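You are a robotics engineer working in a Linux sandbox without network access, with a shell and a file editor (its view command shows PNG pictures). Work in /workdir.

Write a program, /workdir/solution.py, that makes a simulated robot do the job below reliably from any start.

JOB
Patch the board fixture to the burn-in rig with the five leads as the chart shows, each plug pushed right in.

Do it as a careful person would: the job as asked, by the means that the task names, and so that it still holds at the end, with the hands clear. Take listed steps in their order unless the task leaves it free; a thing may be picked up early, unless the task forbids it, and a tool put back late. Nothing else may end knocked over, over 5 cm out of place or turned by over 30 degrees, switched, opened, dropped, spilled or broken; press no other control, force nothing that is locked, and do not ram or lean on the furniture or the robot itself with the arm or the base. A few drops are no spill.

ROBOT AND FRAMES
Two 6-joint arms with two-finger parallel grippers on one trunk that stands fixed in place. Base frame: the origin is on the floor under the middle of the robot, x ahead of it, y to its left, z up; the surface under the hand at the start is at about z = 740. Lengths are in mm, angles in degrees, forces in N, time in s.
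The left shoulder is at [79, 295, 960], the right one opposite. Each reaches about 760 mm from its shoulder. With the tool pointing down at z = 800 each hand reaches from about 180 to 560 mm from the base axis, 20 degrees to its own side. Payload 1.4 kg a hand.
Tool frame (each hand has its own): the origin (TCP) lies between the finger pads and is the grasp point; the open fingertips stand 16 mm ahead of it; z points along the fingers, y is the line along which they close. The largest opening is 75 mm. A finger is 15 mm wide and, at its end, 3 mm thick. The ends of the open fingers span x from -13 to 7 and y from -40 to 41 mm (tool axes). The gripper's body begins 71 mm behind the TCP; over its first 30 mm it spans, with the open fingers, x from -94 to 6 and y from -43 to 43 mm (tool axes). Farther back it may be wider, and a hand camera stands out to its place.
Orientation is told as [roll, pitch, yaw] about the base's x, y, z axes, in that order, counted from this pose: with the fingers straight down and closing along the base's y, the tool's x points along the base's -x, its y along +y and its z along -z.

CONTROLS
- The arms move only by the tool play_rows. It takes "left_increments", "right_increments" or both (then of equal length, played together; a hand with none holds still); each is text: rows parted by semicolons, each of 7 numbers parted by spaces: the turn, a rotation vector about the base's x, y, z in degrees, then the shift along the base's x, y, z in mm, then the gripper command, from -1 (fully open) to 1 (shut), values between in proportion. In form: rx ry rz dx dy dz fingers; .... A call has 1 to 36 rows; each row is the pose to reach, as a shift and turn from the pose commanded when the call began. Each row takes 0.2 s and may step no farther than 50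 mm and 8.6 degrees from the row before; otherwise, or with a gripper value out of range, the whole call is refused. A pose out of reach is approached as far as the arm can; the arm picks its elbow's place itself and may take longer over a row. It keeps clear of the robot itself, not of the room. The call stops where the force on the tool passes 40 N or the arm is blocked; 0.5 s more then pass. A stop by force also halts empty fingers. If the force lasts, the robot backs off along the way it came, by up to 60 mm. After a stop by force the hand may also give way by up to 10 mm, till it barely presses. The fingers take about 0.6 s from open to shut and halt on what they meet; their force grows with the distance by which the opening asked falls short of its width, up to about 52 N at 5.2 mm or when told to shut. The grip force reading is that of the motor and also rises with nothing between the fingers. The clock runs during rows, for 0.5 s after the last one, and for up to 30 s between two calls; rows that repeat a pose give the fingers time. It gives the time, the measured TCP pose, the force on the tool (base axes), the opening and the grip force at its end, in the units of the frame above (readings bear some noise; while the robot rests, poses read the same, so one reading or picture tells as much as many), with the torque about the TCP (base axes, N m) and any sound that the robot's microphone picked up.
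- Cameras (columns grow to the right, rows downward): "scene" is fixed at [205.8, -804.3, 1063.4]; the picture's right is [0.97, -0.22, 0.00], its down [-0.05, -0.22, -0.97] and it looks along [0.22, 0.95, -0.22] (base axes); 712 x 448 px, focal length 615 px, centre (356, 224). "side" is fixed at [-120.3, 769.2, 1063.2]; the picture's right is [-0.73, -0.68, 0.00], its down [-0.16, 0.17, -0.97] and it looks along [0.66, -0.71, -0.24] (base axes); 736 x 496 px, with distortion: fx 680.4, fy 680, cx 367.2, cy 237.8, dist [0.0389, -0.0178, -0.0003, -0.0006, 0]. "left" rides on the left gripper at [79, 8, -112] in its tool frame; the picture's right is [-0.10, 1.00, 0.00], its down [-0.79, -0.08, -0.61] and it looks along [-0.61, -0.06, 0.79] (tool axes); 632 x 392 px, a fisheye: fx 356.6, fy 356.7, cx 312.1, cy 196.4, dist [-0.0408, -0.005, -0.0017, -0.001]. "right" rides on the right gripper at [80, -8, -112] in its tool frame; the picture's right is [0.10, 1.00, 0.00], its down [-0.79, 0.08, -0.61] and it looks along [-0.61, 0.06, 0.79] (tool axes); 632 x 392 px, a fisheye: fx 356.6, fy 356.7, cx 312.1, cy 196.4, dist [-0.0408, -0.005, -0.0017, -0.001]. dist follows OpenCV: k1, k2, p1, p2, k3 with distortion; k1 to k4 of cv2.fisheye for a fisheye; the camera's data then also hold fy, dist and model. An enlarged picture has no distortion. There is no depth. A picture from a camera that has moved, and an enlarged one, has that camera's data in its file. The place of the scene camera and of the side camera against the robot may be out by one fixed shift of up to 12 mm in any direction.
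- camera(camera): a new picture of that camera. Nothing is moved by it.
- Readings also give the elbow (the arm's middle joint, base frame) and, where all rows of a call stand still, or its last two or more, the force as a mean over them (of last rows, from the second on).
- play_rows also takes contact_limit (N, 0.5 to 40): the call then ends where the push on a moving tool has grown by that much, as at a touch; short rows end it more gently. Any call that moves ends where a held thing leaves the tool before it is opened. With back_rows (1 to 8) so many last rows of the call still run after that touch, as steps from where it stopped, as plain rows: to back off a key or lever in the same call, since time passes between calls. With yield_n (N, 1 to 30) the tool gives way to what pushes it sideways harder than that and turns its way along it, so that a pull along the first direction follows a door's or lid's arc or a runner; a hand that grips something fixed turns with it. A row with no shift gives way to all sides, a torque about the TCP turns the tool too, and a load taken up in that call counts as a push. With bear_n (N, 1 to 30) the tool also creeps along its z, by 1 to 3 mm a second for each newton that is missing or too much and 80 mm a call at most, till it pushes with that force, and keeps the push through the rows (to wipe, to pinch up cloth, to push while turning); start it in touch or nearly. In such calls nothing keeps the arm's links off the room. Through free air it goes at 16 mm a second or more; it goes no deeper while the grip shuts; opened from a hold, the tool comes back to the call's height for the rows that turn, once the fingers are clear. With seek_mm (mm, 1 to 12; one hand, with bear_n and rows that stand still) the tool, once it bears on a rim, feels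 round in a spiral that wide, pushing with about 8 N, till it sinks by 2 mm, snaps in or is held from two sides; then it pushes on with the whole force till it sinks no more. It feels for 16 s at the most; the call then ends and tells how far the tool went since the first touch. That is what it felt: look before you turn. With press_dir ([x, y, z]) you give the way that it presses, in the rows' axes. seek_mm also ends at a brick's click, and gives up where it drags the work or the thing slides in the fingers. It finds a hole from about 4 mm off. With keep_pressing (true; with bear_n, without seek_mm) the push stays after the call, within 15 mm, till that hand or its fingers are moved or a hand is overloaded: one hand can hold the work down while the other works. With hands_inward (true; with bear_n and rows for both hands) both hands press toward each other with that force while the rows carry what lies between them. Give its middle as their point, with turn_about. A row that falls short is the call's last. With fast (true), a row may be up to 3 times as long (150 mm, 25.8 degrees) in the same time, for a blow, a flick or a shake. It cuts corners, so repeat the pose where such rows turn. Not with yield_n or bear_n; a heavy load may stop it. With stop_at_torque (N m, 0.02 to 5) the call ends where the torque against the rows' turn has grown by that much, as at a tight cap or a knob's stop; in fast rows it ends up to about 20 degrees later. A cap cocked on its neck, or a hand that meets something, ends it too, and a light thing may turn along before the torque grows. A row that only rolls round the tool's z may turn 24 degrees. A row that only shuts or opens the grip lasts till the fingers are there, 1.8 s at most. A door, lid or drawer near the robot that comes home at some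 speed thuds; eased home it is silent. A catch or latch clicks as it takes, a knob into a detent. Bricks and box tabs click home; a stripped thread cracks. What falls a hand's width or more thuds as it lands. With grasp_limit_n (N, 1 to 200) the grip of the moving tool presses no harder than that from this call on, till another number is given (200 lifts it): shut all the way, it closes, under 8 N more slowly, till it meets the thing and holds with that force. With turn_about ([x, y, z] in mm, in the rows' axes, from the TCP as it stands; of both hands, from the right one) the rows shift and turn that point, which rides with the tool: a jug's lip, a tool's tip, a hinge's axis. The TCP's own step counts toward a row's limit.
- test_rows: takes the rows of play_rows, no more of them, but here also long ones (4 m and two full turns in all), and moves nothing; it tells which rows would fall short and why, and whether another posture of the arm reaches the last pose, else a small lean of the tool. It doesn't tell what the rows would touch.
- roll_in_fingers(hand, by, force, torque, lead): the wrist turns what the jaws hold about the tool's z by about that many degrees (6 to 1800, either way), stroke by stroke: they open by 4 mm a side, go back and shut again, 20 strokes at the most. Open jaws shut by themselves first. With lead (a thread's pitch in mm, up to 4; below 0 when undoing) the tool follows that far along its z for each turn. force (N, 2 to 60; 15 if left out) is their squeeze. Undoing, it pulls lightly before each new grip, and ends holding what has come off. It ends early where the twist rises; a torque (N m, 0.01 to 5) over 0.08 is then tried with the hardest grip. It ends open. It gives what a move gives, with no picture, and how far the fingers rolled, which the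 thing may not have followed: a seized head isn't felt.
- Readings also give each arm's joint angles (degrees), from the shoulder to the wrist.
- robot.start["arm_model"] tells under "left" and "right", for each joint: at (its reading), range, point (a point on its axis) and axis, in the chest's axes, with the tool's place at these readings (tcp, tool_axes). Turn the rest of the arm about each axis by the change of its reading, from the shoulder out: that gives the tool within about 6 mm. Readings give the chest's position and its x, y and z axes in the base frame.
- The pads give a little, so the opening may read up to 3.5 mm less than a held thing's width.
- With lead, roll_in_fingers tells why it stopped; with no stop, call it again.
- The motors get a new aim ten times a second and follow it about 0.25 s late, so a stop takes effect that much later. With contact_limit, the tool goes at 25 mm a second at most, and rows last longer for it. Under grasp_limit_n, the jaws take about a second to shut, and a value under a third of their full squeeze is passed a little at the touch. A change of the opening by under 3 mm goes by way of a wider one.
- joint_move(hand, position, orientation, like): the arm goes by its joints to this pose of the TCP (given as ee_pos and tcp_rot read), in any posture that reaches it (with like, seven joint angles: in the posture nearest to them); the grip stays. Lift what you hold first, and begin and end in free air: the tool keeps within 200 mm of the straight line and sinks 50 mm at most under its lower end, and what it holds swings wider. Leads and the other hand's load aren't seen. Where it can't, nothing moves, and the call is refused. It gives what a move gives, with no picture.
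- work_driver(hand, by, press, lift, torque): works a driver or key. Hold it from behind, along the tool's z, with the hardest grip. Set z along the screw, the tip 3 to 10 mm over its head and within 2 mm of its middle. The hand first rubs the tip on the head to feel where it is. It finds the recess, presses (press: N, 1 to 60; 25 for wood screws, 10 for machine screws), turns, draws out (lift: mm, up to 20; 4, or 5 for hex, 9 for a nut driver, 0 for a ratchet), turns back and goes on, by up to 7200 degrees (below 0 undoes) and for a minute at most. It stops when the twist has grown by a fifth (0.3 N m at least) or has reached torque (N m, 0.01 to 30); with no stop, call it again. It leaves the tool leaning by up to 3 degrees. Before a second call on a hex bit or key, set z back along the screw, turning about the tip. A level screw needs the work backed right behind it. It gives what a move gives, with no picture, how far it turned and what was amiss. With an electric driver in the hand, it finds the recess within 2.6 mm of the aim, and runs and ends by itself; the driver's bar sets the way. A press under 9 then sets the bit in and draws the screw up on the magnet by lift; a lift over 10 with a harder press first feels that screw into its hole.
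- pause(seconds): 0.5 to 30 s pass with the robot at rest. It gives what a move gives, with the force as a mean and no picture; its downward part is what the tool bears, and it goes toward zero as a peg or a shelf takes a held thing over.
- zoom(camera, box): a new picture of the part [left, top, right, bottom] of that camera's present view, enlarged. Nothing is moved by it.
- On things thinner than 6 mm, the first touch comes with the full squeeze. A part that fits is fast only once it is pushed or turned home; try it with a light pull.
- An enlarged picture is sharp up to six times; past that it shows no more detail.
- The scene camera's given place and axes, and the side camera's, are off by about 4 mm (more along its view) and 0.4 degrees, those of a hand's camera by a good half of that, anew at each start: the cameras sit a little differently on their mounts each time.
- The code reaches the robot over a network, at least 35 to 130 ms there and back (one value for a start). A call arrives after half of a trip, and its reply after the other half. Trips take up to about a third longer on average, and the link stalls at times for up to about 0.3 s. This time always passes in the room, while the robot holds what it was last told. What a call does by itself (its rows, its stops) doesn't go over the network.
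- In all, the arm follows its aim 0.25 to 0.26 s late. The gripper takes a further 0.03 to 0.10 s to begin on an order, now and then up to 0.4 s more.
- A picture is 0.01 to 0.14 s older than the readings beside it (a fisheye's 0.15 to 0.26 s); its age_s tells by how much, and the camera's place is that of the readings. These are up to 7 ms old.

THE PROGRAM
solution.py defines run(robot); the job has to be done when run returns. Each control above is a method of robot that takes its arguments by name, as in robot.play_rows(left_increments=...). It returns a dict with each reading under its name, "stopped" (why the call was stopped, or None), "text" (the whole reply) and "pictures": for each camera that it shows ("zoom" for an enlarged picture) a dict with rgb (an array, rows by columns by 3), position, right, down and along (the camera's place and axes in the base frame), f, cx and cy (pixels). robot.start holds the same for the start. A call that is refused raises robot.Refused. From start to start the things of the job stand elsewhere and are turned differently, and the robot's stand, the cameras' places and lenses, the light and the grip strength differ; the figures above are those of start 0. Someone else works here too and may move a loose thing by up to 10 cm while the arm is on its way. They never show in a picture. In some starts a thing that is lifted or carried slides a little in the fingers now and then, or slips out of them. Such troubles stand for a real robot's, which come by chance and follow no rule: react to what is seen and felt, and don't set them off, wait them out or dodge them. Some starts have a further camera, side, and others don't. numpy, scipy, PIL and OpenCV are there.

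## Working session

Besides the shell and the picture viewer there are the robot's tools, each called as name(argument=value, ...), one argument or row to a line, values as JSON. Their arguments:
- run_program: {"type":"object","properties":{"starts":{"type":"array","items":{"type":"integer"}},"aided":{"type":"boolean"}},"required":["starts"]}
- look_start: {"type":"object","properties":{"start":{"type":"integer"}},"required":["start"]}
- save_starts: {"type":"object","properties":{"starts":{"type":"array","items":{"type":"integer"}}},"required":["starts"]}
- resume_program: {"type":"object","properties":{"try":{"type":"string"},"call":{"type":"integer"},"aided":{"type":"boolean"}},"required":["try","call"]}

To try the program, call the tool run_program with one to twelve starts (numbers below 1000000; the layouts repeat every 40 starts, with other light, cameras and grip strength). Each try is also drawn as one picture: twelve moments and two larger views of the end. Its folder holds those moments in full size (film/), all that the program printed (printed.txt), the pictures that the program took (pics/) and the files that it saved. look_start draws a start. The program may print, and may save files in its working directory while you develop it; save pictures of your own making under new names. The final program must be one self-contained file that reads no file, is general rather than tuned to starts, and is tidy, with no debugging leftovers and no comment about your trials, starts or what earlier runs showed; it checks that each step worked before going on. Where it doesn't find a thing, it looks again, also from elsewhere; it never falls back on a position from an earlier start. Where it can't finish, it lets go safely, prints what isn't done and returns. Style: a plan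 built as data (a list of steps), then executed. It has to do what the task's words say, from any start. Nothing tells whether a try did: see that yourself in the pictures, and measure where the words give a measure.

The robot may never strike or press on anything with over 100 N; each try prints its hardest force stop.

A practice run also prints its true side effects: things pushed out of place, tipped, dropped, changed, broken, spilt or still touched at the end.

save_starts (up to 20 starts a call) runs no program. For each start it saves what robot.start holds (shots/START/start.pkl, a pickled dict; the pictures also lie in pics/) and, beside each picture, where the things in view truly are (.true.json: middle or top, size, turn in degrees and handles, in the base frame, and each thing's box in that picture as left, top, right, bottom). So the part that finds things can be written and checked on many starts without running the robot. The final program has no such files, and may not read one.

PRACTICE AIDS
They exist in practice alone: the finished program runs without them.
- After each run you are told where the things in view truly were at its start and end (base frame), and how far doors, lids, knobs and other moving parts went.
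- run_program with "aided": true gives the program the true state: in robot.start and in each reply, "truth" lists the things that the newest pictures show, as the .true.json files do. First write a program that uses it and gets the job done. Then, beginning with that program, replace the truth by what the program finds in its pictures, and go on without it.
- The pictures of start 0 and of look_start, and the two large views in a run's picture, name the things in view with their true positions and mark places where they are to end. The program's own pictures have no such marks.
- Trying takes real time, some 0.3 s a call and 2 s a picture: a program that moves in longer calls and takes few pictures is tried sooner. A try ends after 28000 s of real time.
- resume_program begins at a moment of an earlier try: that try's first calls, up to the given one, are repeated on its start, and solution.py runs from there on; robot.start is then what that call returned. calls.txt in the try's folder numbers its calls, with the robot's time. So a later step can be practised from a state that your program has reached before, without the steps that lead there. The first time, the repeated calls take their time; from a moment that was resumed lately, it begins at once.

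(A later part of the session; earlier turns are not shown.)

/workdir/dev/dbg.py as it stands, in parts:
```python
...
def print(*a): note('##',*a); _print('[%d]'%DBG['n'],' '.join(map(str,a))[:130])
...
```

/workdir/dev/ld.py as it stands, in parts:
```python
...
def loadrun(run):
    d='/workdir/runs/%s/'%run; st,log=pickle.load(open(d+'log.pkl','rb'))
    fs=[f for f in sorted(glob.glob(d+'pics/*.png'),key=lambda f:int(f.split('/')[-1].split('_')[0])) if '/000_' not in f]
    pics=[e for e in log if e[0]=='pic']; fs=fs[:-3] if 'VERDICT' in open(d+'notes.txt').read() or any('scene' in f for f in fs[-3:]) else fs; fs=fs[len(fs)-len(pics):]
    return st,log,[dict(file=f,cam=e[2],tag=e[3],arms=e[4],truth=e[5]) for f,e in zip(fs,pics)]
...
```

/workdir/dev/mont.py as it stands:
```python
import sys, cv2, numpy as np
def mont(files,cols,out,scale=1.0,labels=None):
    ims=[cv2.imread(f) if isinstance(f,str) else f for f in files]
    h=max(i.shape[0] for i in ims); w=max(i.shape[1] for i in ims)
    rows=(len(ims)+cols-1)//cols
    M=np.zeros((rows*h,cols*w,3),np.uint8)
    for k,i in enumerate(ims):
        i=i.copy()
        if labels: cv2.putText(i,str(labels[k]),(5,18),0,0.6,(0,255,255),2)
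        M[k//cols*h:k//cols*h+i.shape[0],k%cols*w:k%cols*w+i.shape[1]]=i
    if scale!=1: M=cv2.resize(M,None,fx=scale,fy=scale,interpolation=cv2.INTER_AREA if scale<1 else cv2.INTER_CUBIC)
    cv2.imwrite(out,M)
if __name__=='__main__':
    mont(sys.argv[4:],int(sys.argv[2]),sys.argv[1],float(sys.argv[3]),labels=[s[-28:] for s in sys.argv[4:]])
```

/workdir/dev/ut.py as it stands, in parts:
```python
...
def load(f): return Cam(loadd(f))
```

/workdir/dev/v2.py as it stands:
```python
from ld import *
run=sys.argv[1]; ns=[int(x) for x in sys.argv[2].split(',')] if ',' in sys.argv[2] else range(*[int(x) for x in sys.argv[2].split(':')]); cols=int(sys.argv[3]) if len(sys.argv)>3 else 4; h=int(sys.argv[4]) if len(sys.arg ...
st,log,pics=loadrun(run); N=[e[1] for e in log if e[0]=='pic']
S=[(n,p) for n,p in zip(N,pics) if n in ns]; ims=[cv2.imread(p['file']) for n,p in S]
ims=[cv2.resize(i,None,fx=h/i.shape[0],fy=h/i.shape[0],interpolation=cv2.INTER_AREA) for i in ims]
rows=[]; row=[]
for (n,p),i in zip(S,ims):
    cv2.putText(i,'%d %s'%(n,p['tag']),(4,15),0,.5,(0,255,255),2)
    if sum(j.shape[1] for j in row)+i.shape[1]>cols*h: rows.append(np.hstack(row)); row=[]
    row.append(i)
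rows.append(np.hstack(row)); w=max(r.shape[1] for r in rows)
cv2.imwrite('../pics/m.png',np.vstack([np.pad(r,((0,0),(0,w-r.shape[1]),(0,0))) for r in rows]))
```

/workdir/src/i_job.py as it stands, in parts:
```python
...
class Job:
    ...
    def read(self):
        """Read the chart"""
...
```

```bash
cd /workdir/dev; cat > z7.py <<'E'
from ld import *
import os
for d in sorted(glob.glob('../runs/0[23][0-9]_*')):
    run=d.split('/')[-1]
    if run<'028' or not os.path.exists(d+'/log.pkl'): continue
    st,log=pickle.load(open(d+'/log.pkl','rb')); was={}
    for n,e in enumerate(log):
        if e[0]!='move': continue
        for a in ('left','right'):
            dq=np.array(e[2][a+'_joint angles'])[[0,1,3,4,5,6]]-e[1][a]; bad=np.abs(dq).max()>6 and not e[2]['stopped']
            if bad and not was.get(a): print(run,n+1,a,dq.round(0),'aim',e[1][a].round(0),[k for k in e[2] if a not in k and 'left' not in k and 'right' not in k and 'chest' not in k],e[2]['stopped'])
            was[a]=bad
E
python z7.py; grep -E "^ *(2[0-6][0-9]) " ../runs/030_start6/notes.txt | cut -c1-190 | tail -32
```

```text
029_start1 80 right [-0. -4. -2. -7. -1. -0.] aim [ 30.  54.  89.  -1.  79. -15.] ['stopped', 'clock', 'heard', 'truth'] None
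029_start1 99 left [ 0. -4. -2. -7.  1.  0.] aim [ 40.  38. 119.  -8. 100.  17.] ['stopped', 'clock', 'truth'] None
029_start1 117 left [ 0. -4. -2. -7.  1. -0.] aim [ 40.  38. 120.  -9. 100.  17.] ['stopped', 'clock', 'stops so far', 'truth'] None
029_start1 243 left [-0. -3.  7. -4.  0.  0.] aim [  1.  46.  47.  82. 106. -87.] ['stopped', 'clock', 'stops so far', 'truth'] None
029_start1 279 left [ 0. -3.  6. -3.  0.  0.] aim [ 40.  43.  45.  82.  94. -48.] ['stopped', 'clock', 'stops so far', 'truth'] None
029_start1 413 right [ 0. -3. -1. -7. -1.  0.] aim [ 18.  46. 103.  -4.  71. -22.] ['stopped', 'clock', 'heard', 'stops so far', 'truth'] None
029_start1 431 left [-0. -4. -2. -6.  1.  0.] aim [ 55.  58.  85.   3. 113.  27.] ['stopped', 'clock', 'stops so far', 'truth'] None
029_start1 447 left [ 0. -4. -2. -9.  2.  0.] aim [ 55.  58.  85.   4. 112.  26.] ['stopped', 'clock', 'heard', 'stops so far', 'truth'] None
029_start1 462 left [ 0. -3. -2. -6.  1. -0.] aim [ 55.  58.  85.   2. 113.  27.] ['stopped', 'clock', 'heard', 'stops so far', 'truth'] None
029_start1 475 left [ 0. -3. -2. -7.  1. -0.] aim [ 55.  58.  85.   2. 113.  26.] ['stopped', 'clock', 'heard', 'stops so far', 'truth'] None
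029_start1 488 left [ 0. -3. -2. -7.  1.  0.] aim [ 55.  58.  85.   2. 113.  26.] ['stopped', 'clock', 'heard', 'stops so far', 'truth'] None
029_start1 501 left [ 0. -4. -2. -7.  2.  0.] aim [ 55.  58.  85.   1. 113.  26.] ['stopped', 'clock', 'heard', 'stops so far', 'truth'] None
029_start1 547 right [ 0. -3. -2. -6. -2. -0.] aim [ 14.  44. 107.  -5.  67. -25.] ['stopped', 'clock', 'heard', 'stops so far', 'truth'] None
029_start1 563 left [-0. -3. -1. -8.  1. -0.] aim [ 45.  42. 117. -18. 106.  19.] ['stopped', 'clock', 'heard', 'stops so far', 'truth'] None
029_start1 613 right [ 0. -3. -1. -6. -2. -0.] aim [  4.  42. 108.  -2.  61. -32.] ['stopped', 'clock', 'heard', 'stops so far', 'truth'] None
029_start1 629 left [ 0. -3. -2. -7.  1. -0.] aim [ 52.  51. 100.  -8. 111.  24.] ['stopped', 'clock', 'heard', 'stops so far', 'truth'] None
029_start14 373 left [ 0. -4. -2. -8. -1.  0.] aim [ 29.  51.  95.  -5.  76. -10.] ['stopped', 'clock', 'truth'] None
029_start14 388 left [-0. -4. -3. -6. -1. -0.] aim [ 29.  51.  95.  -5.  76. -10.] ['stopped', 'clock', 'heard', 'stops so far', 'truth'] None
029_start14 404 right [ 0. -4. -1. -7.  1.  0.] aim [ 48.  45. 112. -16. 109.  14.] ['stopped', 'clock', 'stops so far', 'truth'] None
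029_start14 420 right [ 0. -4. -2. -7.  1. -0.] aim [ 48.  44. 112. -17. 108.  14.] ['stopped', 'clock', 'stops so far', 'truth'] None
029_start14 468 left [-0. -3. -2. -7. -1.  0.] aim [ 25.  47. 101.  -8.  73. -13.] ['stopped', 'clock', 'heard', 'stops so far', 'truth'] None
029_start14 484 right [ 0. -3. -2. -7.  0. -0.] aim [ 35.  34. 134. -31. 100.   6.] ['stopped', 'clock', 'heard', 'stops so far', 'truth'] None
029_start14 742 left [-0. -4. -1. -7. -2.  0.] aim [ 11.  42. 110.  -7.  64. -22.] ['stopped', 'clock', 'stops so far', 'truth'] None
029_start14 760 right [-0. -3. -2. -6.  1. -0.] aim [ 52.  49. 102.  -9. 112.  17.] ['stopped', 'clock', 'heard', 'stops so far', 'truth'] None
029_start19 90 left [ 0. -4. -1. -9. -0.  0.] aim [ 40.  48.  99. -10.  84.  -3.] ['stopped', 'clock', 'truth'] None
029_start19 104 left [ 0. -3. -2. -8. -0. -0.] aim [ 40.  48.  99. -11.  84.  -3.] ['stopped', 'clock', 'heard', 'stops so far', 'truth'] None
029_start19 122 right [-0. -3. -1. -8.  1.  0.] aim [ 46.  31. 138. -30. 108.  16.] ['stopped', 'clock', 'heard', 'stops so far', 'truth'] None
029_start19 170 left [-0. -3. -2. -7. -1. -0.] aim [ 33.  41. 110. -12.  79.  -7.] ['stopped', 'clock', 'stops so far', 'truth'] None
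029_start19 190 right [ 0. -5. -2. -8.  3. -0.] aim [ 54.  41. 121. -16. 113.  21.] ['stopped', 'clock', 'stops so far', 'truth'] None
029_start19 208 right [ 0. -4. -1. -6.  2. -0.] aim [ 54.  40. 121. -18. 113.  21.] ['stopped', 'clock', 'stops so far', 'truth'] None
029_start19 257 left [-0. -4. -1. -8. -1. -0.] aim [ 28.  38. 118. -19.  75. -11.] ['stopped', 'clock', 'stops so far', 'truth'] None
029_start19 272 right [ 0. -3. -2. -8.  1. -0.] aim [ 40.  30. 143. -32. 104.  13.] ['stopped', 'clock', 'stops so far', 'truth'] None
029_start19 317 left [ 0. -3. -1. -9. -1. -0.] aim [ 23.  36. 122. -19.  71. -14.] ['stopped', 'clock', 'heard', 'stops so far', 'truth'] None
029_start19 330 right [-0. -3. -2. -7.  1. -0.] aim [ 50.  38. 127. -22. 111.  20.] ['stopped', 'clock', 'stops so far', 'truth'] None
029_start19 377 left [-0. -4. -1. -7. -2. -0.] aim [ 13.  32. 127. -20.  65. -20.] ['stopped', 'clock', 'stops so far', 'truth'] None
029_start19 395 right [-0. -3. -2. -7.  2. -0.] aim [ 57.  44. 109. -10. 116.  24.] ['stopped', 'clock', 'heard', 'stops so far', 'truth'] None
029_start3 105 left [ 0. -4. -2. -8. -1.  0.] aim [ 32.  52.  93.  -5.  81. -10.] ['stopped', 'clock', 'heard', 'truth'] None
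029_start3 118 left [ 0. -4. -2. -7. -0. -0.] aim [ 32.  52.  93.  -5.  80. -11.] ['stopped', 'clock', 'heard', 'stops so far', 'truth'] None
029_start3 266 left [ 0. -3. -2. -7. -1. -0.] aim [ 21.  44. 106.  -8.  73. -18.] ['stopped', 'clock', 'heard', 'stops so far', 'truth'] None
029_start3 280 right [-0. -4. -1. -7.  1. -0.] aim [ 42.  39. 124. -23. 107.  14.] ['stopped', 'clock', 'stops so far', 'truth'] None
029_start3 646 left [-0. -4. -2. -8. -3. -0.] aim [  6.  40. 113.  -7.  62. -28.] ['stopped', 'clock', 'stops so far', 'truth'] None
029_start3 661 right [-0. -4. -1. -7.  2. -0.] aim [ 56.  58.  86.   1. 117.  23.] ['stopped', 'clock', 'heard', 'stops so far', 'truth'] None
030_start1 84 right [ 0. -4. -2. -7. -1. -0.] aim [ 30.  54.  90.  -0.  79. -14.] ['stopped', 'clock', 'heard', 'truth'] None
030_start1 99 left [ -0.  -4.  -2. -10.   1.   0.] aim [ 41.  39. 127. -23. 103.  16.] ['stopped', 'clock', 'stops so far', 'truth'] None
030_start1 148 right [ 0. -4. -2. -6. -1. -0.] aim [ 22.  48.  99.  -4.  73. -19.] ['stopped', 'clock', 'heard', 'stops so far', 'truth'] None
030_start1 164 left [ 0. -3. -2. -7.  1. -0.] aim [ 49.  46. 109. -13. 109.  22.] ['stopped', 'clock', 'heard', 'stops so far', 'truth'] None
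030_start1 214 right [ 0. -4. -2. -6. -1. -0.] aim [ 18.  46. 103.  -4.  70. -22.] ['stopped', 'clock', 'heard', 'stops so far', 'truth'] None
030_start1 230 left [ 0. -3. -3. -6.  2.  0.] aim [ 55.  58.  86.   0. 113.  26.] ['stopped', 'clock', 'heard', 'stops so far', 'truth'] None
030_start1 280 right [-0. -3. -2. -6. -2. -0.] aim [ 14.  44. 107.  -6.  68. -24.] ['stopped', 'clock', 'heard', 'stops so far', 'truth'] None
030_start1 296 left [-0. -3. -2. -7.  1. -0.] aim [ 45.  42. 117. -18. 106.  19.] ['stopped', 'clock', 'heard', 'stops so far', 'truth'] None
030_start1 353 right [ 0. -4. -2. -7. -3.  0.] aim [  4.  43. 110.  -1.  62. -33.] ['stopped', 'clock', 'stops so far', 'truth'] None
030_start1 370 left [ 0. -4. -2. -6.  1. -0.] aim [ 52.  52.  97.  -6. 111.  24.] ['stopped', 'clock', 'stops so far', 'truth'] None
030_start10 84 left [ 0. -4. -1. -8. -0.  0.] aim [39. 50. 95. -4. 84. -1.] ['stopped', 'clock', 'truth'] None
030_start10 102 right [-0. -3. -2. -7.  1.  0.] aim [ 47.  30. 140. -32. 108.  16.] ['stopped', 'clock', 'heard', 'stops so far', 'truth'] None
030_start10 152 left [-0. -3. -2. -7. -1. -0.] aim [ 32.  42. 109. -12.  78.  -5.] ['stopped', 'clock', 'heard', 'stops so far', 'truth'] None
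030_start10 168 right [ 0. -3. -2. -7.  2.  0.] aim [ 55.  39. 122. -20. 114.  22.] ['stopped', 'clock', 'heard', 'stops so far', 'truth'] None
030_start10 265 right [  7.  23.   7. -32.   5.   6.] aim [-24. -51. 162.  22.  53. -31.] ['stopped', 'clock', 'stops so far', 'truth'] None
030_start14 174 left [ 0. -4. -2. -7. -1.  0.] aim [ 29.  50.  95.  -5.  77. -10.] ['stopped', 'clock', 'heard', 'truth'] None
030_start14 190 right [ 0. -3. -2. -7.  1.  0.] aim [ 48.  44. 112. -16. 109.  14.] ['stopped', 'clock', 'truth'] None
030_start14 242 left [-0. -4. -2. -7. -1.  0.] aim [ 25.  47. 100.  -7.  73. -13.] ['stopped', 'clock', 'heard', 'truth'] None
030_start14 258 right [ 0. -3. -2. -8.  1.  0.] aim [ 35.  34. 135. -31. 100.   6.] ['stopped', 'clock', 'heard', 'truth'] None
030_start14 325 left [-0. -4. -2. -7. -1.  0.] aim [ 21.  46. 104.  -7.  71. -15.] ['stopped', 'clock', 'heard', 'truth'] None
030_start14 341 right [-0. -3. -2. -8.  1.  0.] aim [ 45.  40. 121. -22. 106.  12.] ['stopped', 'clock', 'truth'] None
030_start14 394 left [ 0. -3. -2. -7. -2.  0.] aim [ 11.  42. 110.  -7.  64. -22.] ['stopped', 'clock', 'heard', 'truth'] None
030_start26 106 left [ 0. -4. -2. -7. -1. -0.] aim [ 27.  47. 101.  -9.  76.  -9.] ['stopped', 'clock', 'heard', 'truth'] None
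030_start26 122 right [ 0. -3. -2. -8.  1.  0.] aim [ 52.  44. 112. -19. 112.  23.] ['stopped', 'clock', 'heard', 'truth'] None
030_start26 176 left [ 0. -4. -2. -7. -1. -0.] aim [ 18.  41. 112. -13.  69. -15.] ['stopped', 'clock', 'truth'] None
030_start26 181 left [  0.  -5.  -3. -10.  -2.   0.] aim [ 18.  42. 112.  -8.  70. -15.] ['stopped', 'clock', 'stops so far', 'truth'] None
030_start26 196 right [ 0. -4. -2. -8.  1.  0.] aim [ 58.  55.  90.  -6. 116.  27.] ['stopped', 'clock', 'heard', 'stops so far', 'truth'] None
030_start26 249 left [ 0. -3. -2. -7. -1. -0.] aim [ 14.  39. 114. -13.  67. -17.] ['stopped', 'clock', 'heard', 'stops so far', 'truth'] None
030_start26 265 right [ 0. -3. -2. -8.  1.  0.] aim [ 49.  39. 121. -24. 109.  20.] ['stopped', 'clock', 'heard', 'stops so far', 'truth'] None
030_start26 316 left [ 0. -3. -2. -6. -2. -0.] aim [  8.  38. 115. -11.  64. -21.] ['stopped', 'clock', 'heard', 'stops so far', 'truth'] None
030_start26 332 right [ 0. -4. -2. -8.  1.  0.] aim [ 55.  49. 102. -13. 114.  25.] ['stopped', 'clock', 'stops so far', 'truth'] None
030_start26 423 right [ 0. -4. -2. -8.  2.  0.] aim [ 60.  61.  77.   1. 117.  29.] ['stopped', 'clock', 'heard', 'stops so far', 'truth'] None
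030_start3 108 left [-0. -0.  0. -7. -1.  3.] aim [ 33.  46.  93. -10.  84.  -8.] ['stopped', 'clock', 'truth'] None
030_start3 112 left [-0. -4.  0. -8. -1.  3.] aim [34. 51. 92. -7. 87. -7.] ['stopped', 'clock', 'truth'] None
030_start3 143 right [-0. -4. -2. -8.  2. -0.] aim [ 45.  43. 117. -17. 107.  13.] ['stopped', 'clock', 'stops so far', 'truth'] None
030_start3 195 left [ 0. -3. -2. -8. -1. -0.] aim [ 24.  45. 104.  -9.  75. -15.] ['stopped', 'clock', 'heard', 'stops so far', 'truth'] None
030_start3 215 right [ 0. -4. -2. -6.  2. -0.] aim [ 53.  51.  99.  -7. 115.  20.] ['stopped', 'clock', 'stops so far', 'truth'] None
030_start3 309 left [-0. -4.  7. -4. -1.  0.] aim [ 2. 41. 33. 82. 91. 47.] ['stopped', 'clock', 'stops so far', 'truth'] None
030_start3 415 left [ 0. -4. -2. -7. -2. -0.] aim [ 15.  42. 110.  -8.  69. -21.] ['stopped', 'clock', 'heard', 'stops so far', 'truth'] None
030_start3 431 right [ 0. -4. -2. -7.  2. -0.] aim [ 49.  47. 107. -11. 112.  18.] ['stopped', 'clock', 'heard', 'stops so far', 'truth'] None
030_start3 484 left [ 0. -4. -2. -8. -3. -0.] aim [  6.  40. 113.  -6.  63. -28.] ['stopped', 'clock', 'stops so far', 'truth'] None
030_start3 499 right [ 0. -4. -2. -6.  2. -0.] aim [ 56.  58.  85.   2. 117.  23.] ['stopped', 'clock', 'stops so far', 'truth'] None
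030_start6 88 right [ 0. -4. -2. -8. -0.  0.] aim [ 40.  46. 103. -13.  85.   4.] ['stopped', 'clock', 'truth'] None
030_start6 105 left [ 0. -3. -2. -9.  1.  0.] aim [ 44.  29. 143. -32. 109.  12.] ['stopped', 'clock', 'truth'] None
030_start6 203 right [  8.  27.   8. -39.   6.   7.] aim [-25. -50. 162.  22.  54. -24.] ['stopped', 'clock', 'truth'] None
030_start6 474 left [ 27.  31. -18.   3.  -4.  89.] aim [-29. -34. 118.  67.  77. -27.] ['stopped', 'clock', 'truth'] None
 219  held left 11.1 [-1.3 -0.6 16.8] a55 s-2 r-0 from [-1.7  1.8 16.7] a55 s0 r-0 sh0.69 sc0.74
 221 SHARE blue
 226  standing 55 [367.4  58.8 876.8] [11.6  0.3 -5. ] tilt [2.  0.4] sh0.91 sc0.73 T:blu [9.6 6.2 4.2] t3
 229 ## Take the plugs of the blue lead in both hands: the plug is not where it should be
 229 RECOVER
 230 FETCH blue
 230 SHARE blue
 233  standing 55 [364.6  70.3 876.4] [ 9.1 12.6 -7.3] tilt [2.5 0.5] sh0.86 sc0.73 T:blu [12.4 -5.3  4.6] t3
 236  standing 28 [368.6  59.8 886.4] [  4.  -10.5  10.1] tilt [0.7 1.7] sh0.89 sc0.74 T:blu [ 8.4  5.2 -5.4] t3
 238 ## Take the plugs of the blue lead in both hands: the plug is not where it should be
 238 RECOVER
 239 FETCH blue
 239 SHARE blue
 242  standing 55 [366.2  63.7 877.3] [10.6  6.6 -7.4] tilt [1.9 0.4] sh0.89 sc0.74 T:blu [10.8  1.3  3.7] t3
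 245  standing 28 [369.9  60.3 886.5] [ 3.6 -3.5  9.1] tilt [2.  0.3] sh0.76 sc0.74 T:blu [ 7.1  4.7 -5.5] t3
 247 ## Take the plugs of the blue lead in both hands: the plug is not where it should be
 247 RECOVER
 248 FETCH blue
 248 SHARE blue
 251  standing 55 [365.1  70.1 876.4] [ 9.5 13.2 -8.7] tilt [2.7 0.5] sh0.78 sc0.76 T:blu [11.9 -5.1  4.6] t3
 254  standing 28 [368.7  59.9 886.6] [  3.6 -10.2  10.2] tilt [0.7 1.8] sh0.97 sc0.74 T:blu [ 8.3  5.1 -5.6] t3
 256 ## Take the plugs of the blue lead in both hands: the plug is not where it should be
 256 RECOVER
 257 FETCH blue
 257 SHARE blue
 260  standing 55 [365.3  69.1 876.8] [ 9.6 12.3 -8.4] tilt [2.5 0.4] sh0.82 sc0.69 T:blu [11.7 -4.1  4.2] t3
 263  standing 28 [368.9  60.1 886.6] [ 3.6 -8.9  9.8] tilt [0.6 1.7] sh0.97 sc0.77 T:blu [ 8.1  4.9 -5.6] t3
 265 ## Take the plugs of the blue lead in both hands: the plug is not where it should be
 265 RECOVER
 266 FETCH blue
 266 SHARE blue
 269  standing 55 [366.5  63.6 877.5] [10.8  6.9 -7.6] tilt [1.9 0.4] sh0.85 sc0.75 T:blu [10.5  1.4  3.5] t3
```

```bash
cd /workdir; grep -E "^ *(19[0-9]|20[0-9]) " runs/030_start6/notes.txt | cut -c1-150 | tail -7; cat > solution.py <<'E'
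def run(robot):
    print(robot.start["text"][:900])
    print([k for k in robot.start])
    r=robot.play_rows(right_increments="0 0 0 0 0 0 0")
    print(r["text"][:300], r["right_joint angles"], r["right_ee_pos"], robot.start["right_ee_pos"])
    rows=";".join("0 0 0 %d 0 0 0"%(-20*k) for k in range(1,10))
    print(robot.test_rows(right_increments=rows)["text"][:600])
    r=robot.play_rows(right_increments=rows)
    print(r["text"][:700], r["stopped"],[k for k in r if 'left' not in k and 'right' not in k], r["right_ee_pos"])
E
```

```text
 193  standing 55 [332.5 -83.3 884.5] [-19.3 -25.2  -0.8] tilt [-9.3  1. ] sh0.62 sc0.60 T:bla [13.5 34.3  8.5] t45
 196 ## Take the plugs of the black lead in both hands: the plug is not where it should be
 196 RECOVER
 203   STOP None [('right hand out of reach, approached as far as the arm can', "row 4 (row 4: the arm would meet the robot's body; short by 9.0 mm an
 204 FETCH blue
 207  lying 14 [457.3 237.5 732.3] -74 sh0.71 sc0.72 T:blu [ 4.7  0.5 13.7] t90
 207  grasp left [457.3 237.5 732.3] (55.0, 0)
```

resume_program(
  try="030_start6",
  call=203,
)

```text
start 6: the program ran to its end; ended at 555 s after 3 calls; force stops 0; side effects: none; picture: runs/031_start6/film.png
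truly, at the start (base frame, mm): red lead middle [397.0, -377.0, 743.0]; red plug middle [419.0, -275.0, 746.0], turned -39.0 degrees; red plug middle [375.0, -275.0, 746.0], turned -32.0 degrees; black lead middle [515.0, 218.0, 743.0]; black plug middle [590.0, 146.0, 746.0], turned -53.0 degrees; black plug middle [553.0, 121.0, 746.0], turned -58.0 degrees; yellow lead middle [384.0, 330.0, 744.0]; yellow plug middle [361.0, 221.0, 746.0], turned 5.0 degrees; yellow plug middle [321.0, 258.0, 746.0], turned -28.0 degrees; blue lead middle [416.0, 329.0, 744.0]; blue plug middle [462.0, 238.0, 746.0], turned -151.0 degrees; blue plug middle [424.0, 226.0, 746.0], turned -78.0 degrees; white lead middle [507.0, -332.0, 743.0]; white plug middle [534.0, -231.0, 746.0], turned -62.0 degrees; white plug middle [490.0, -229.0, 746.0], turned -58.0 degrees; patch chart middle [690.0, -135.0, 873.0], turned -93.0 degrees
truly, at the end (base frame, mm): red lead middle [467.0, 116.0, 828.0]; red plug middle [403.0, 50.0, 784.0], turned -22.0 degrees; red plug middle [505.0, 78.0, 808.0], turned 47.0 degrees; black lead middle [415.0, -294.0, 758.0]; black plug middle [389.0, -238.0, 746.0], turned 138.0 degrees; black plug middle [362.0, -314.0, 748.0], turned -3.0 degrees; yellow lead middle [384.0, 330.0, 744.0]; yellow plug middle [361.0, 221.0, 746.0], turned 30.0 degrees; yellow plug middle [321.0, 258.0, 746.0], turned -59.0 degrees; blue lead middle [416.0, 329.0, 744.0]; blue plug middle [462.0, 238.0, 746.0], turned -154.0 degrees; blue plug middle [424.0, 226.0, 746.0], turned -78.0 degrees; white lead middle [507.0, -332.0, 743.0]; white plug middle [534.0, -231.0, 746.0], turned -62.0 degrees; white plug middle [490.0, -229.0, 746.0], turned -58.0 degrees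; patch chart middle [690.0, -135.0, 873.0], turned -93.0 degrees
0]
left_elbow: [-52.0, 241.2, 1180.1]
right_ee_pos: [316.7, -306.9, 853.5]
right_tcp_rot: [7.1, -55.8, 10.2]
right_ft_force: [0.8, -0.4, -2.9]
right_wrist_torque: [-0.04, -0.07, -0.04]
right_width: 26.0
right_grasp_force: 0.0
right_joint angles: [-17.4, -22.9, 0.0, 170.1, -17.5, 60.7, -17.3]
right_elbow: [-19.0, -275.0, 1203.0]
right hand out of reach, approached as far as the arm can: row 4 (row 4: the arm would meet the robot's body; short by 9.0 mm and 0.0 degrees)
right joints allow a turn about the tool's z of: [0.0, -50.0]
chest position: [-0.1, 0.1, 960.1]
chest axes: [[1.0, 0.0, 0.0], [0.0, 1.0, 0.0], [0.0, 0.0, 1.0]]
['stopped', 'text', 'clock', 'left_ee_pos', 'left_tcp_rot', 'left_ft_force', 'left_wrist_torque', 'left_width', 'left_grasp_force', 'left_joint angles', 'left_elbow', 'right_ee_pos', 'right_tcp_rot', 'right_ft_force', 'right_wrist_torque', 'right_width', 'right_grasp_force', 'right_joint angles', 'right_elbow', 'right hand out of reach, approached as far as the arm can', "right joints allow a turn about the tool's z of", 'chest position', 'chest axes', 'pictures', 'arm_model']
clock: 553.9
left_ee_pos: [238.6, 377.0, 1031.0]
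left_tcp_rot: [3.3, -30.9, -2.1]
left_ft_force: [0.8, -1.0, -1.3]
left_mean force: [-0.08, -0.45, -1.27]
left_wrist_torque: [0.04, -0.05, 0.0]
left_width: 29.7
left_grasp_force: 0.1
left_joint angles: [-27.8, -33.8, 0.0, 118.7, 66.1, 78.1, -26.0]
left [-17.3, -23.0, 0.0, 170.1, -16.4, 60.6, -17.4] [313.7, -305.6, 851.3] [316.7, -306.9, 853.5]
right hand would fall short: row 1, 2, 3, 4, 5, 6, 7, 8, 9 (row 1: the arm would meet the robot's body; short by 20.0 mm and 0.0 degrees; no clear posture reaches the last pose from here)
clock: 554.7
left_ee_pos: [238.6, 377.0, 1031.0]
left_tcp_rot: [3.3, -30.9, -2.2]
left_ft_force: [-0.6, 0.8, -1.2]
left_wrist_torque: [0.01, -0.01, 0.04]
left_width: 29.7
left_grasp_force: 0.0
left_joint angles: [-27.8, -33.8, 0.0, 118.7, 66.1, 78.1, -26.0]
left_elbow: [-52.0, 241.2, 1180.1]
right_ee_pos: [313.8, -305.7, 851.4]
right_tcp_rot: [7.8, -55.0, 9.8]
right_ft_force: [0.0, 0.9, -2.3]
right_wrist_torque: [-0.02, -0.05, -0.01]
right_width: 37.0
right_grasp_force: 0.0
right_joint angles: [-17.3, -23.0, 0.0, 170.1, -16.4, 60.6, -17.4]
right_elbow: [-19.0, -275.0, 1203.0]
right hand out of reach, approached as far as the arm can: row 1 (row 1: the arm would meet the robot's body; short b None ['stopped', 'text', 'clock', 'chest position', 'chest axes', 'pictures'] [313.8, -305.7, 851.4]
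```

```bash
cd /workdir; grep -A22 -m1 "FETCH blue" runs/030_start3/notes.txt | cut -c1-140; cd dev; python v2.py 030_start3 $(grep -A22 -m1 "FETCH blue" ../runs/030_start3/notes.txt | awk 'NR==1{print $1":"$1+19}') 5 280
```

```text
 225 FETCH blue
 232  lying 14 [446.3 265.3 733.3] 54 sh0.52 sc0.64 T:blu [-6.3 -9.3 16.7] t73
 233  lying 14 [418.3 244.  735.5] -161 sh0.49 sc0.54 T:blu [-3.3 -7.  10.5] t90
 233  grasp left [418.3 244.  735.5] (90, 0)
 236  lying 14 None None sh0.37 sc0.52 T:blu [-5.1 -7.2  3. ] t73
 237  lying 14 [415.7 243.6 749.7] -161 sh0.51 sc0.51 T:blu [-0.7 -6.6 -3.7] t90
 237  grasp left [415.7 243.6 749.7] (90, 0)
 240  lying 16 [421.1 245.  736.6] -160 sh0.49 sc0.57 T:blu [-6.1 -8.   9.4] t90
 242  lying 7 None None sh0.28 sc0.61 T:blu [-5.1 -7.   9.4] t90
 242 ## Pick up the blue lead: the blue plug is no longer there
 242 RECOVER
 246 FETCH blue
 253  lying 14 None None sh0.44 sc0.57 T:blu [-4.  -6.2  4.3] t73
 254  lying 14 None None sh0.46 sc0.49 T:blu [ 1.6 -4.5 -0.1] t90
 259  lying 14 None None sh0.51 sc0.44 T:blu [-6.  -5.7  4.1] t73
 262  lying 14 [416.3 243.2 740.8] 23 sh0.71 sc0.57 T:blu [-1.3 -5.2  5.2] t90
 263  lying 14 None None sh0.30 sc0.39 T:blu [ 66.8  61.9 -28.7] t90
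 263  grasp left [416.3 243.2 740.8] (-90, 0)
 267  lying 14 None None sh0.44 sc0.52 T:blu [-4.1 -7.6  4.7] t73
 267 ## Pick up the blue lead: the blue plug is no longer there
 267 RECOVER
 271 FETCH blue
 278  lying 14 None None sh0.43 sc0.61 T:blu [-3.  -6.4  4.4] t73
```

View /workdir/pics/m.png

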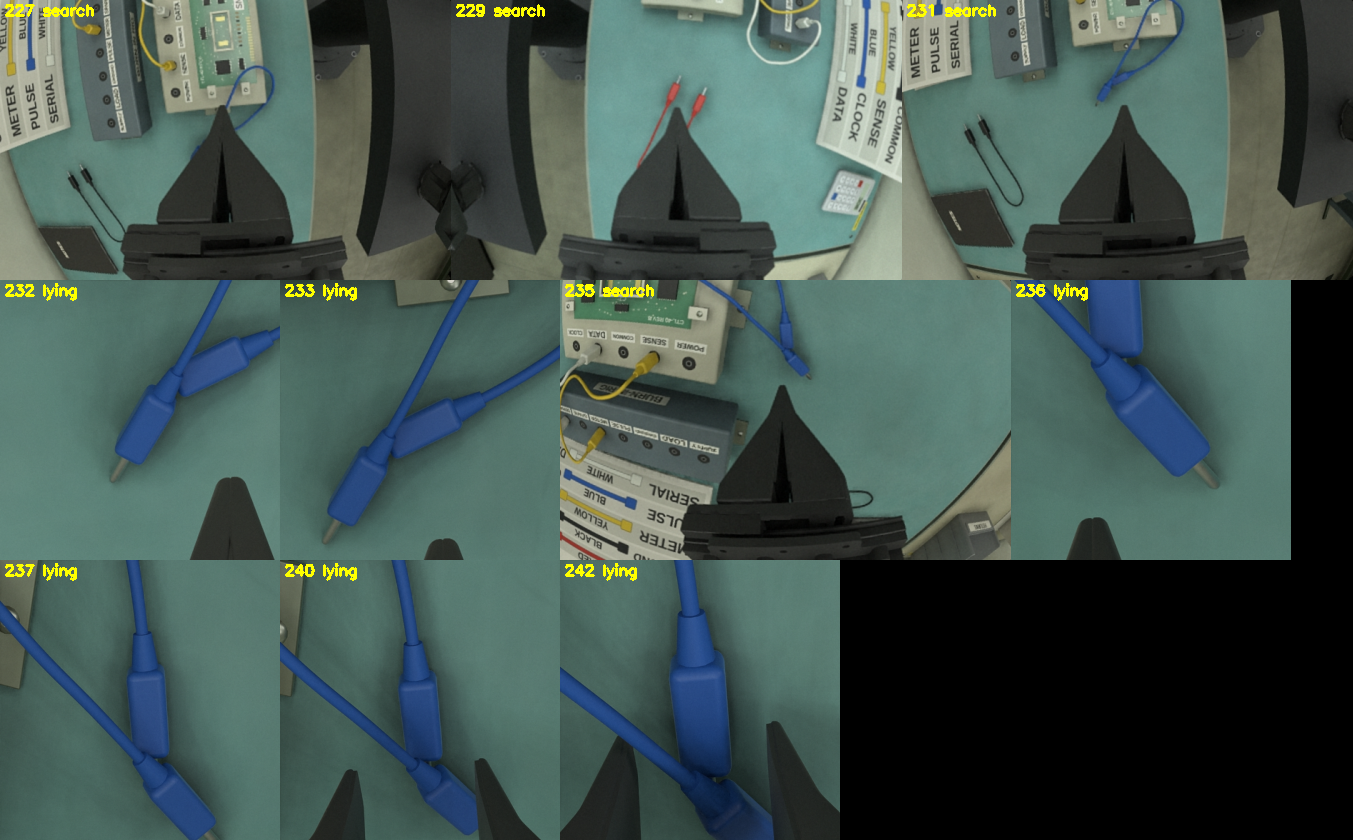

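```bash
cd /workdir; grep -B3 -m2 "not in sight" runs/030_start14/notes.txt | cut -c1-150; grep -E "^ *(17[0-9]|18[0-5]) " runs/030_start26/notes.txt | cut -c1-170; n=$(grep -m1 "not in sight" runs/030_start14/notes.txt | awk '{print $1}'); cd dev; python v2.py 030_start14 $n,$((n+5)),$((n+6)),$((n+4)) 4 420; python - <<'E'
import re,glob,numpy as np
T=[float(m) for f in glob.glob('../runs/0[23][09]_*/notes.txt') for m in re.findall(r' tr(\d\.\d\d)',open(f).read())]
print(len(T),np.percentile(T,[0,1,3,10,25,50,90]))
E
```

```text
 393   tip [ 1.2  0.2 -9.3] tr0.74 ps0.83 [-3.9  0.2 16.9] a55 s0 r-2 F [-1.9 -1.4  8.4] T:red [-8.7  7.5  4.8] t1
 394   STOP None [('heard', 'snap')]
 400 CONNECT_FIXTURE red
 403 ## Plug the red lead into the fixture: the socket is not in sight
--
 405 SHARE red
 405 CONNECT_RIG red
 405 CONNECT_FIXTURE red
 408 ## Plug the red lead into the fixture: the socket is not in sight
 171   tip [-3.7 -1.9 -0.8] tr0.63 ps0.67 [ 0.9 -0.  19.9] a56 s-0 r1 F [-0.2 -1.6  0.8] T:yel [ 5.1 16.1 13.6] t1
 173   tip [-0.5 -0.2 -3.6] tr0.68 ps0.67 [ 1.4  0.1 19.2] a56 s-0 r1 F [-3.9 -1.7  2.2] T:yel [10.1 15.1 10.6] t1
 175   tip [-0.5  0.2 -8.7] tr0.67 ps0.77 [ 0.6 -0.  19.8] a56 s-0 r1 F [-1.8 -0.6  6.2] T:yel [ 9.1 15.1  4.6] t0
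 177   tip [ -0.3   0.3 -10.3] tr0.63 ps0.77 [ 0.8  0.  20. ] a56 s-0 r1 F [-1.5 -0.2  9.1] T:yel [ 9.1 15.1  3.6] t0
 179   tip [ -0.5   0.2 -12.4] tr0.60 ps0.80 [ 0.9 -0.  19.6] a56 s-0 r1 F [-1.8  0.  11.7] T:yel [ 9.1 15.1  1.6] t1
 180   STOP stopped in row 22 (left hand): the arm was blocked; the commanded pose is now the measured one [('heard', 'snap')]
439 [0.05   0.3038 0.5714 0.63   0.69   0.72   0.78  ]
```

View /workdir/pics/m.png

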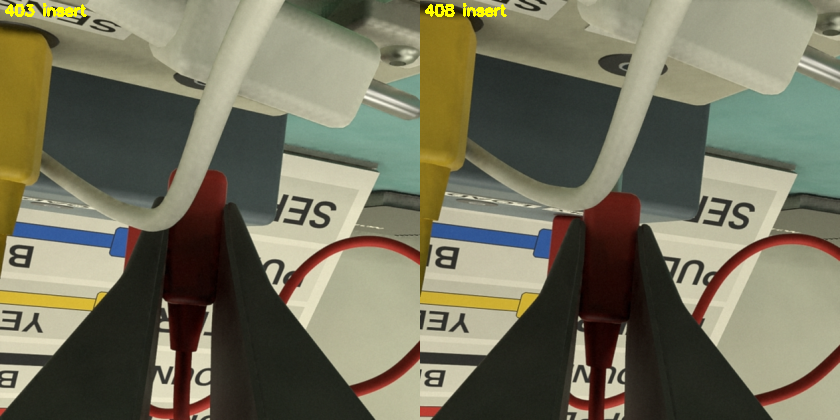

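```bash
cd /workdir/dev; cat > z8.py <<'E'
from ld import *
for run in sys.argv[1:]:
  st,log,pics=loadrun(run); N=[e[1] for e in log if e[0]=='pic']; H={}
  for n,p in zip(N,pics):
    for t in p['truth'] or []:
        if 'plug' in t['name'] and t['tilt']<8 and (781<t['centre'][2]<787 or 805<t['centre'][2]<812):
            k=(t['name'][:3],'rig' if t['centre'][2]>800 else 'fix'); h=H.setdefault(k,[])
            v=(t['foot_top_z'][0],t['centre'][2])
            if not h or h[-1][1]!=v: h.append((n,v))
  print(run); 
  for k,h in H.items(): print(' ',k,' '.join('%d:%d'%(n,v[1]) for n,v in h))
E
python z8.py 030_start26 030_start1; grep -E "^ *(18[0-9]) " ../runs/030_start26/notes.txt | cut -c1-170
```

```text
030_start26
  ('whi', 'rig') 115:810 115:808
  ('whi', 'fix') 130:784
  ('yel', 'rig') 179:810 189:811 189:809 273:810
  ('yel', 'fix') 204:784
  ('blu', 'rig') 258:808
  ('blu', 'fix') 273:784
  ('bla', 'rig') 325:811 325:808
  ('bla', 'fix') 342:784
  ('red', 'rig') 416:808
030_start1
  ('red', 'rig') 93:808
  ('red', 'fix') 106:784
  ('bla', 'rig') 157:808 157:807 159:808
  ('bla', 'fix') 172:784
  ('blu', 'rig') 223:808 223:811 225:808
  ('blu', 'fix') 238:784
  ('yel', 'rig') 289:808
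  ('yel', 'fix') 304:784
  ('whi', 'rig') 361:808
  ('whi', 'fix') 371:786
 180   STOP stopped in row 22 (left hand): the arm was blocked; the commanded pose is now the measured one [('heard', 'snap')]
 186 CONNECT_FIXTURE yellow
 189   tip [ 3.9  1.7 12.8] tr0.77 ps0.84 [-1.1  0.2 15.5] a55 s-0 r0 F [-1.9 -0.7 -0.2] T:yel [ 9.3 14.8 27.7] t0
```

```bash
cd /workdir; grep -o "STOP.*out of reach.*" runs/0[23]*/notes.txt | sed 's/approached as far as the arm can//' | cut -c1-190 | head -20; grep -h -B3 "STOP.*out of reach" runs/030_start10/notes.txt | cut -c1-120 | head
```

```text
runs/030_start10/notes.txt:STOP None [('right hand out of reach, ', "row 5 (row 5: the arm would meet the robot's body; short by 13.0 mm and 0.0 degrees)")]
runs/030_start10/notes.txt:STOP None [('right hand out of reach, ', 'row 13 (row 13: the arm would meet the other arm; short by 9.0 mm and 4.0 degrees)')]
runs/030_start6/notes.txt:STOP None [('right hand out of reach, ', "row 4 (row 4: the arm would meet the robot's body; short by 9.0 mm and 0.0 degrees)")]
runs/030_start6/notes.txt:STOP None [('right hand out of reach, ', 'row 8 (row 8: joint 4 at its end (1 is at the shoulder); short by 12.0 mm and 1.0 degrees)')]
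runs/030_start6/notes.txt:STOP None [('right hand out of reach, ', 'row 6 (row 6: joint 4 at its end (1 is at the shoulder); short by 11.0 mm and 1.0 degrees)')]
runs/030_start6/notes.txt:STOP None [('right hand out of reach, ', 'row 4 (row 4: joint 4 at its end (1 is at the shoulder); short by 11.0 mm and 0.0 degrees)')]
runs/030_start6/notes.txt:STOP None [('right hand out of reach, ', 'row 3 (row 3: joint 4 at its end (1 is at the shoulder); short by 24.0 mm and 2.0 degrees)')]
runs/030_start6/notes.txt:STOP None [('right hand out of reach, ', 'row 2 (row 2: joint 4 at its end (1 is at the shoulder); short by 28.0 mm and 3.0 degrees)')]
runs/030_start6/notes.txt:STOP None [('right hand out of reach, ', 'row 3 (row 3: joint 4 at its end (1 is at the shoulder); short by 27.0 mm and 6.0 degrees)')]
runs/030_start6/notes.txt:STOP None [('right hand out of reach, ', 'row 5 (row 5: joint 6 at its end (1 is at the shoulder); short by 10.0 mm and 4.0 degrees)')]
runs/030_start6/notes.txt:STOP None [('right hand out of reach, ', 'row 1 (row 1: joint 4, 6 at its end (1 is at the shoulder); short by 18.0 mm and 1.0 degrees)')]
runs/030_start6/notes.txt:STOP None [('right hand out of reach, ', 'row 4 (row 4: joint 6 at its end (1 is at the shoulder); short by 7.0 mm and 2.0 degrees)')]
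runs/030_start6/notes.txt:STOP None [('right hand out of reach, ', 'row 3 (row 3: joint 4 at its end (1 is at the shoulder); short by 11.0 mm and 1.0 degrees)')]
runs/030_start6/notes.txt:STOP None [('right hand out of reach, ', 'row 2 (row 2: joint 4 at its end (1 is at the shoulder); short by 26.0 mm and 7.0 degrees)')]
runs/030_start6/notes.txt:STOP None [('left hand out of reach, ', 'row 8 (row 8: joint 6 at its end (1 is at the shoulder); short by 6.0 mm and 2.0 degrees)')]
runs/030_start6/notes.txt:STOP None [('right hand out of reach, ', 'row 2 (row 2: joint 6 at its end (1 is at the shoulder); short by 3.0 mm and 1.0 degrees)')]
runs/030_start6/notes.txt:STOP None [('right hand out of reach, ', 'row 1 (row 1: joint 6 at its end (1 is at the shoulder); short by 18.0 mm and 1.0 degrees)')]
runs/030_start6/notes.txt:STOP None [('right hand out of reach, ', 'row 4 (row 4: joint 6 at its end (1 is at the shoulder); short by 11.0 mm and 1.0 degrees)')]
runs/030_start6/notes.txt:STOP None [('right hand out of reach, ', 'row 4 (row 4: joint 4 at its end (1 is at the shoulder); short by 22.0 mm and 0.0 degrees)')]
runs/030_start6/notes.txt:STOP None [('right hand out of reach, ', 'row 1 (row 1: joint 4 at its end (1 is at the shoulder); short by 11.0 mm and 2.0 degrees)')]
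 255  standing 55 [343.6 -93.2 893. ] [-10.6 -35.2   7.6] tilt [-22.    0.8] sh0.59 sc0.60 T:blu [ 0.4 41.2  8. ] t50
 258 ## Take the plugs of the blue lead in both hands: the plug is not where it should be
 258 RECOVER
 265   STOP None [('right hand out of reach, approached as far as the arm can', "row 5 (row 5: the arm would meet the ro
--
 465 SHARE red
 468  standing 55 [343.7  84.9 889.4] [-9.8 25.   4.4] tilt [0.1 0. ] sh0.58 sc0.56 T:red [ -1.7 -21.9   8.6] t52
 471  standing 28 [374.7  84.6 897.1] [31.  -0.3  7.7] tilt [ 22.4 -16.7] sh0.43 sc0.50 T:red [-32.7 -21.6   0.9] t52
 472   STOP None [('right hand out of reach, approached as far as the arm can', 'row 13 (row 13: the arm would meet the 
```

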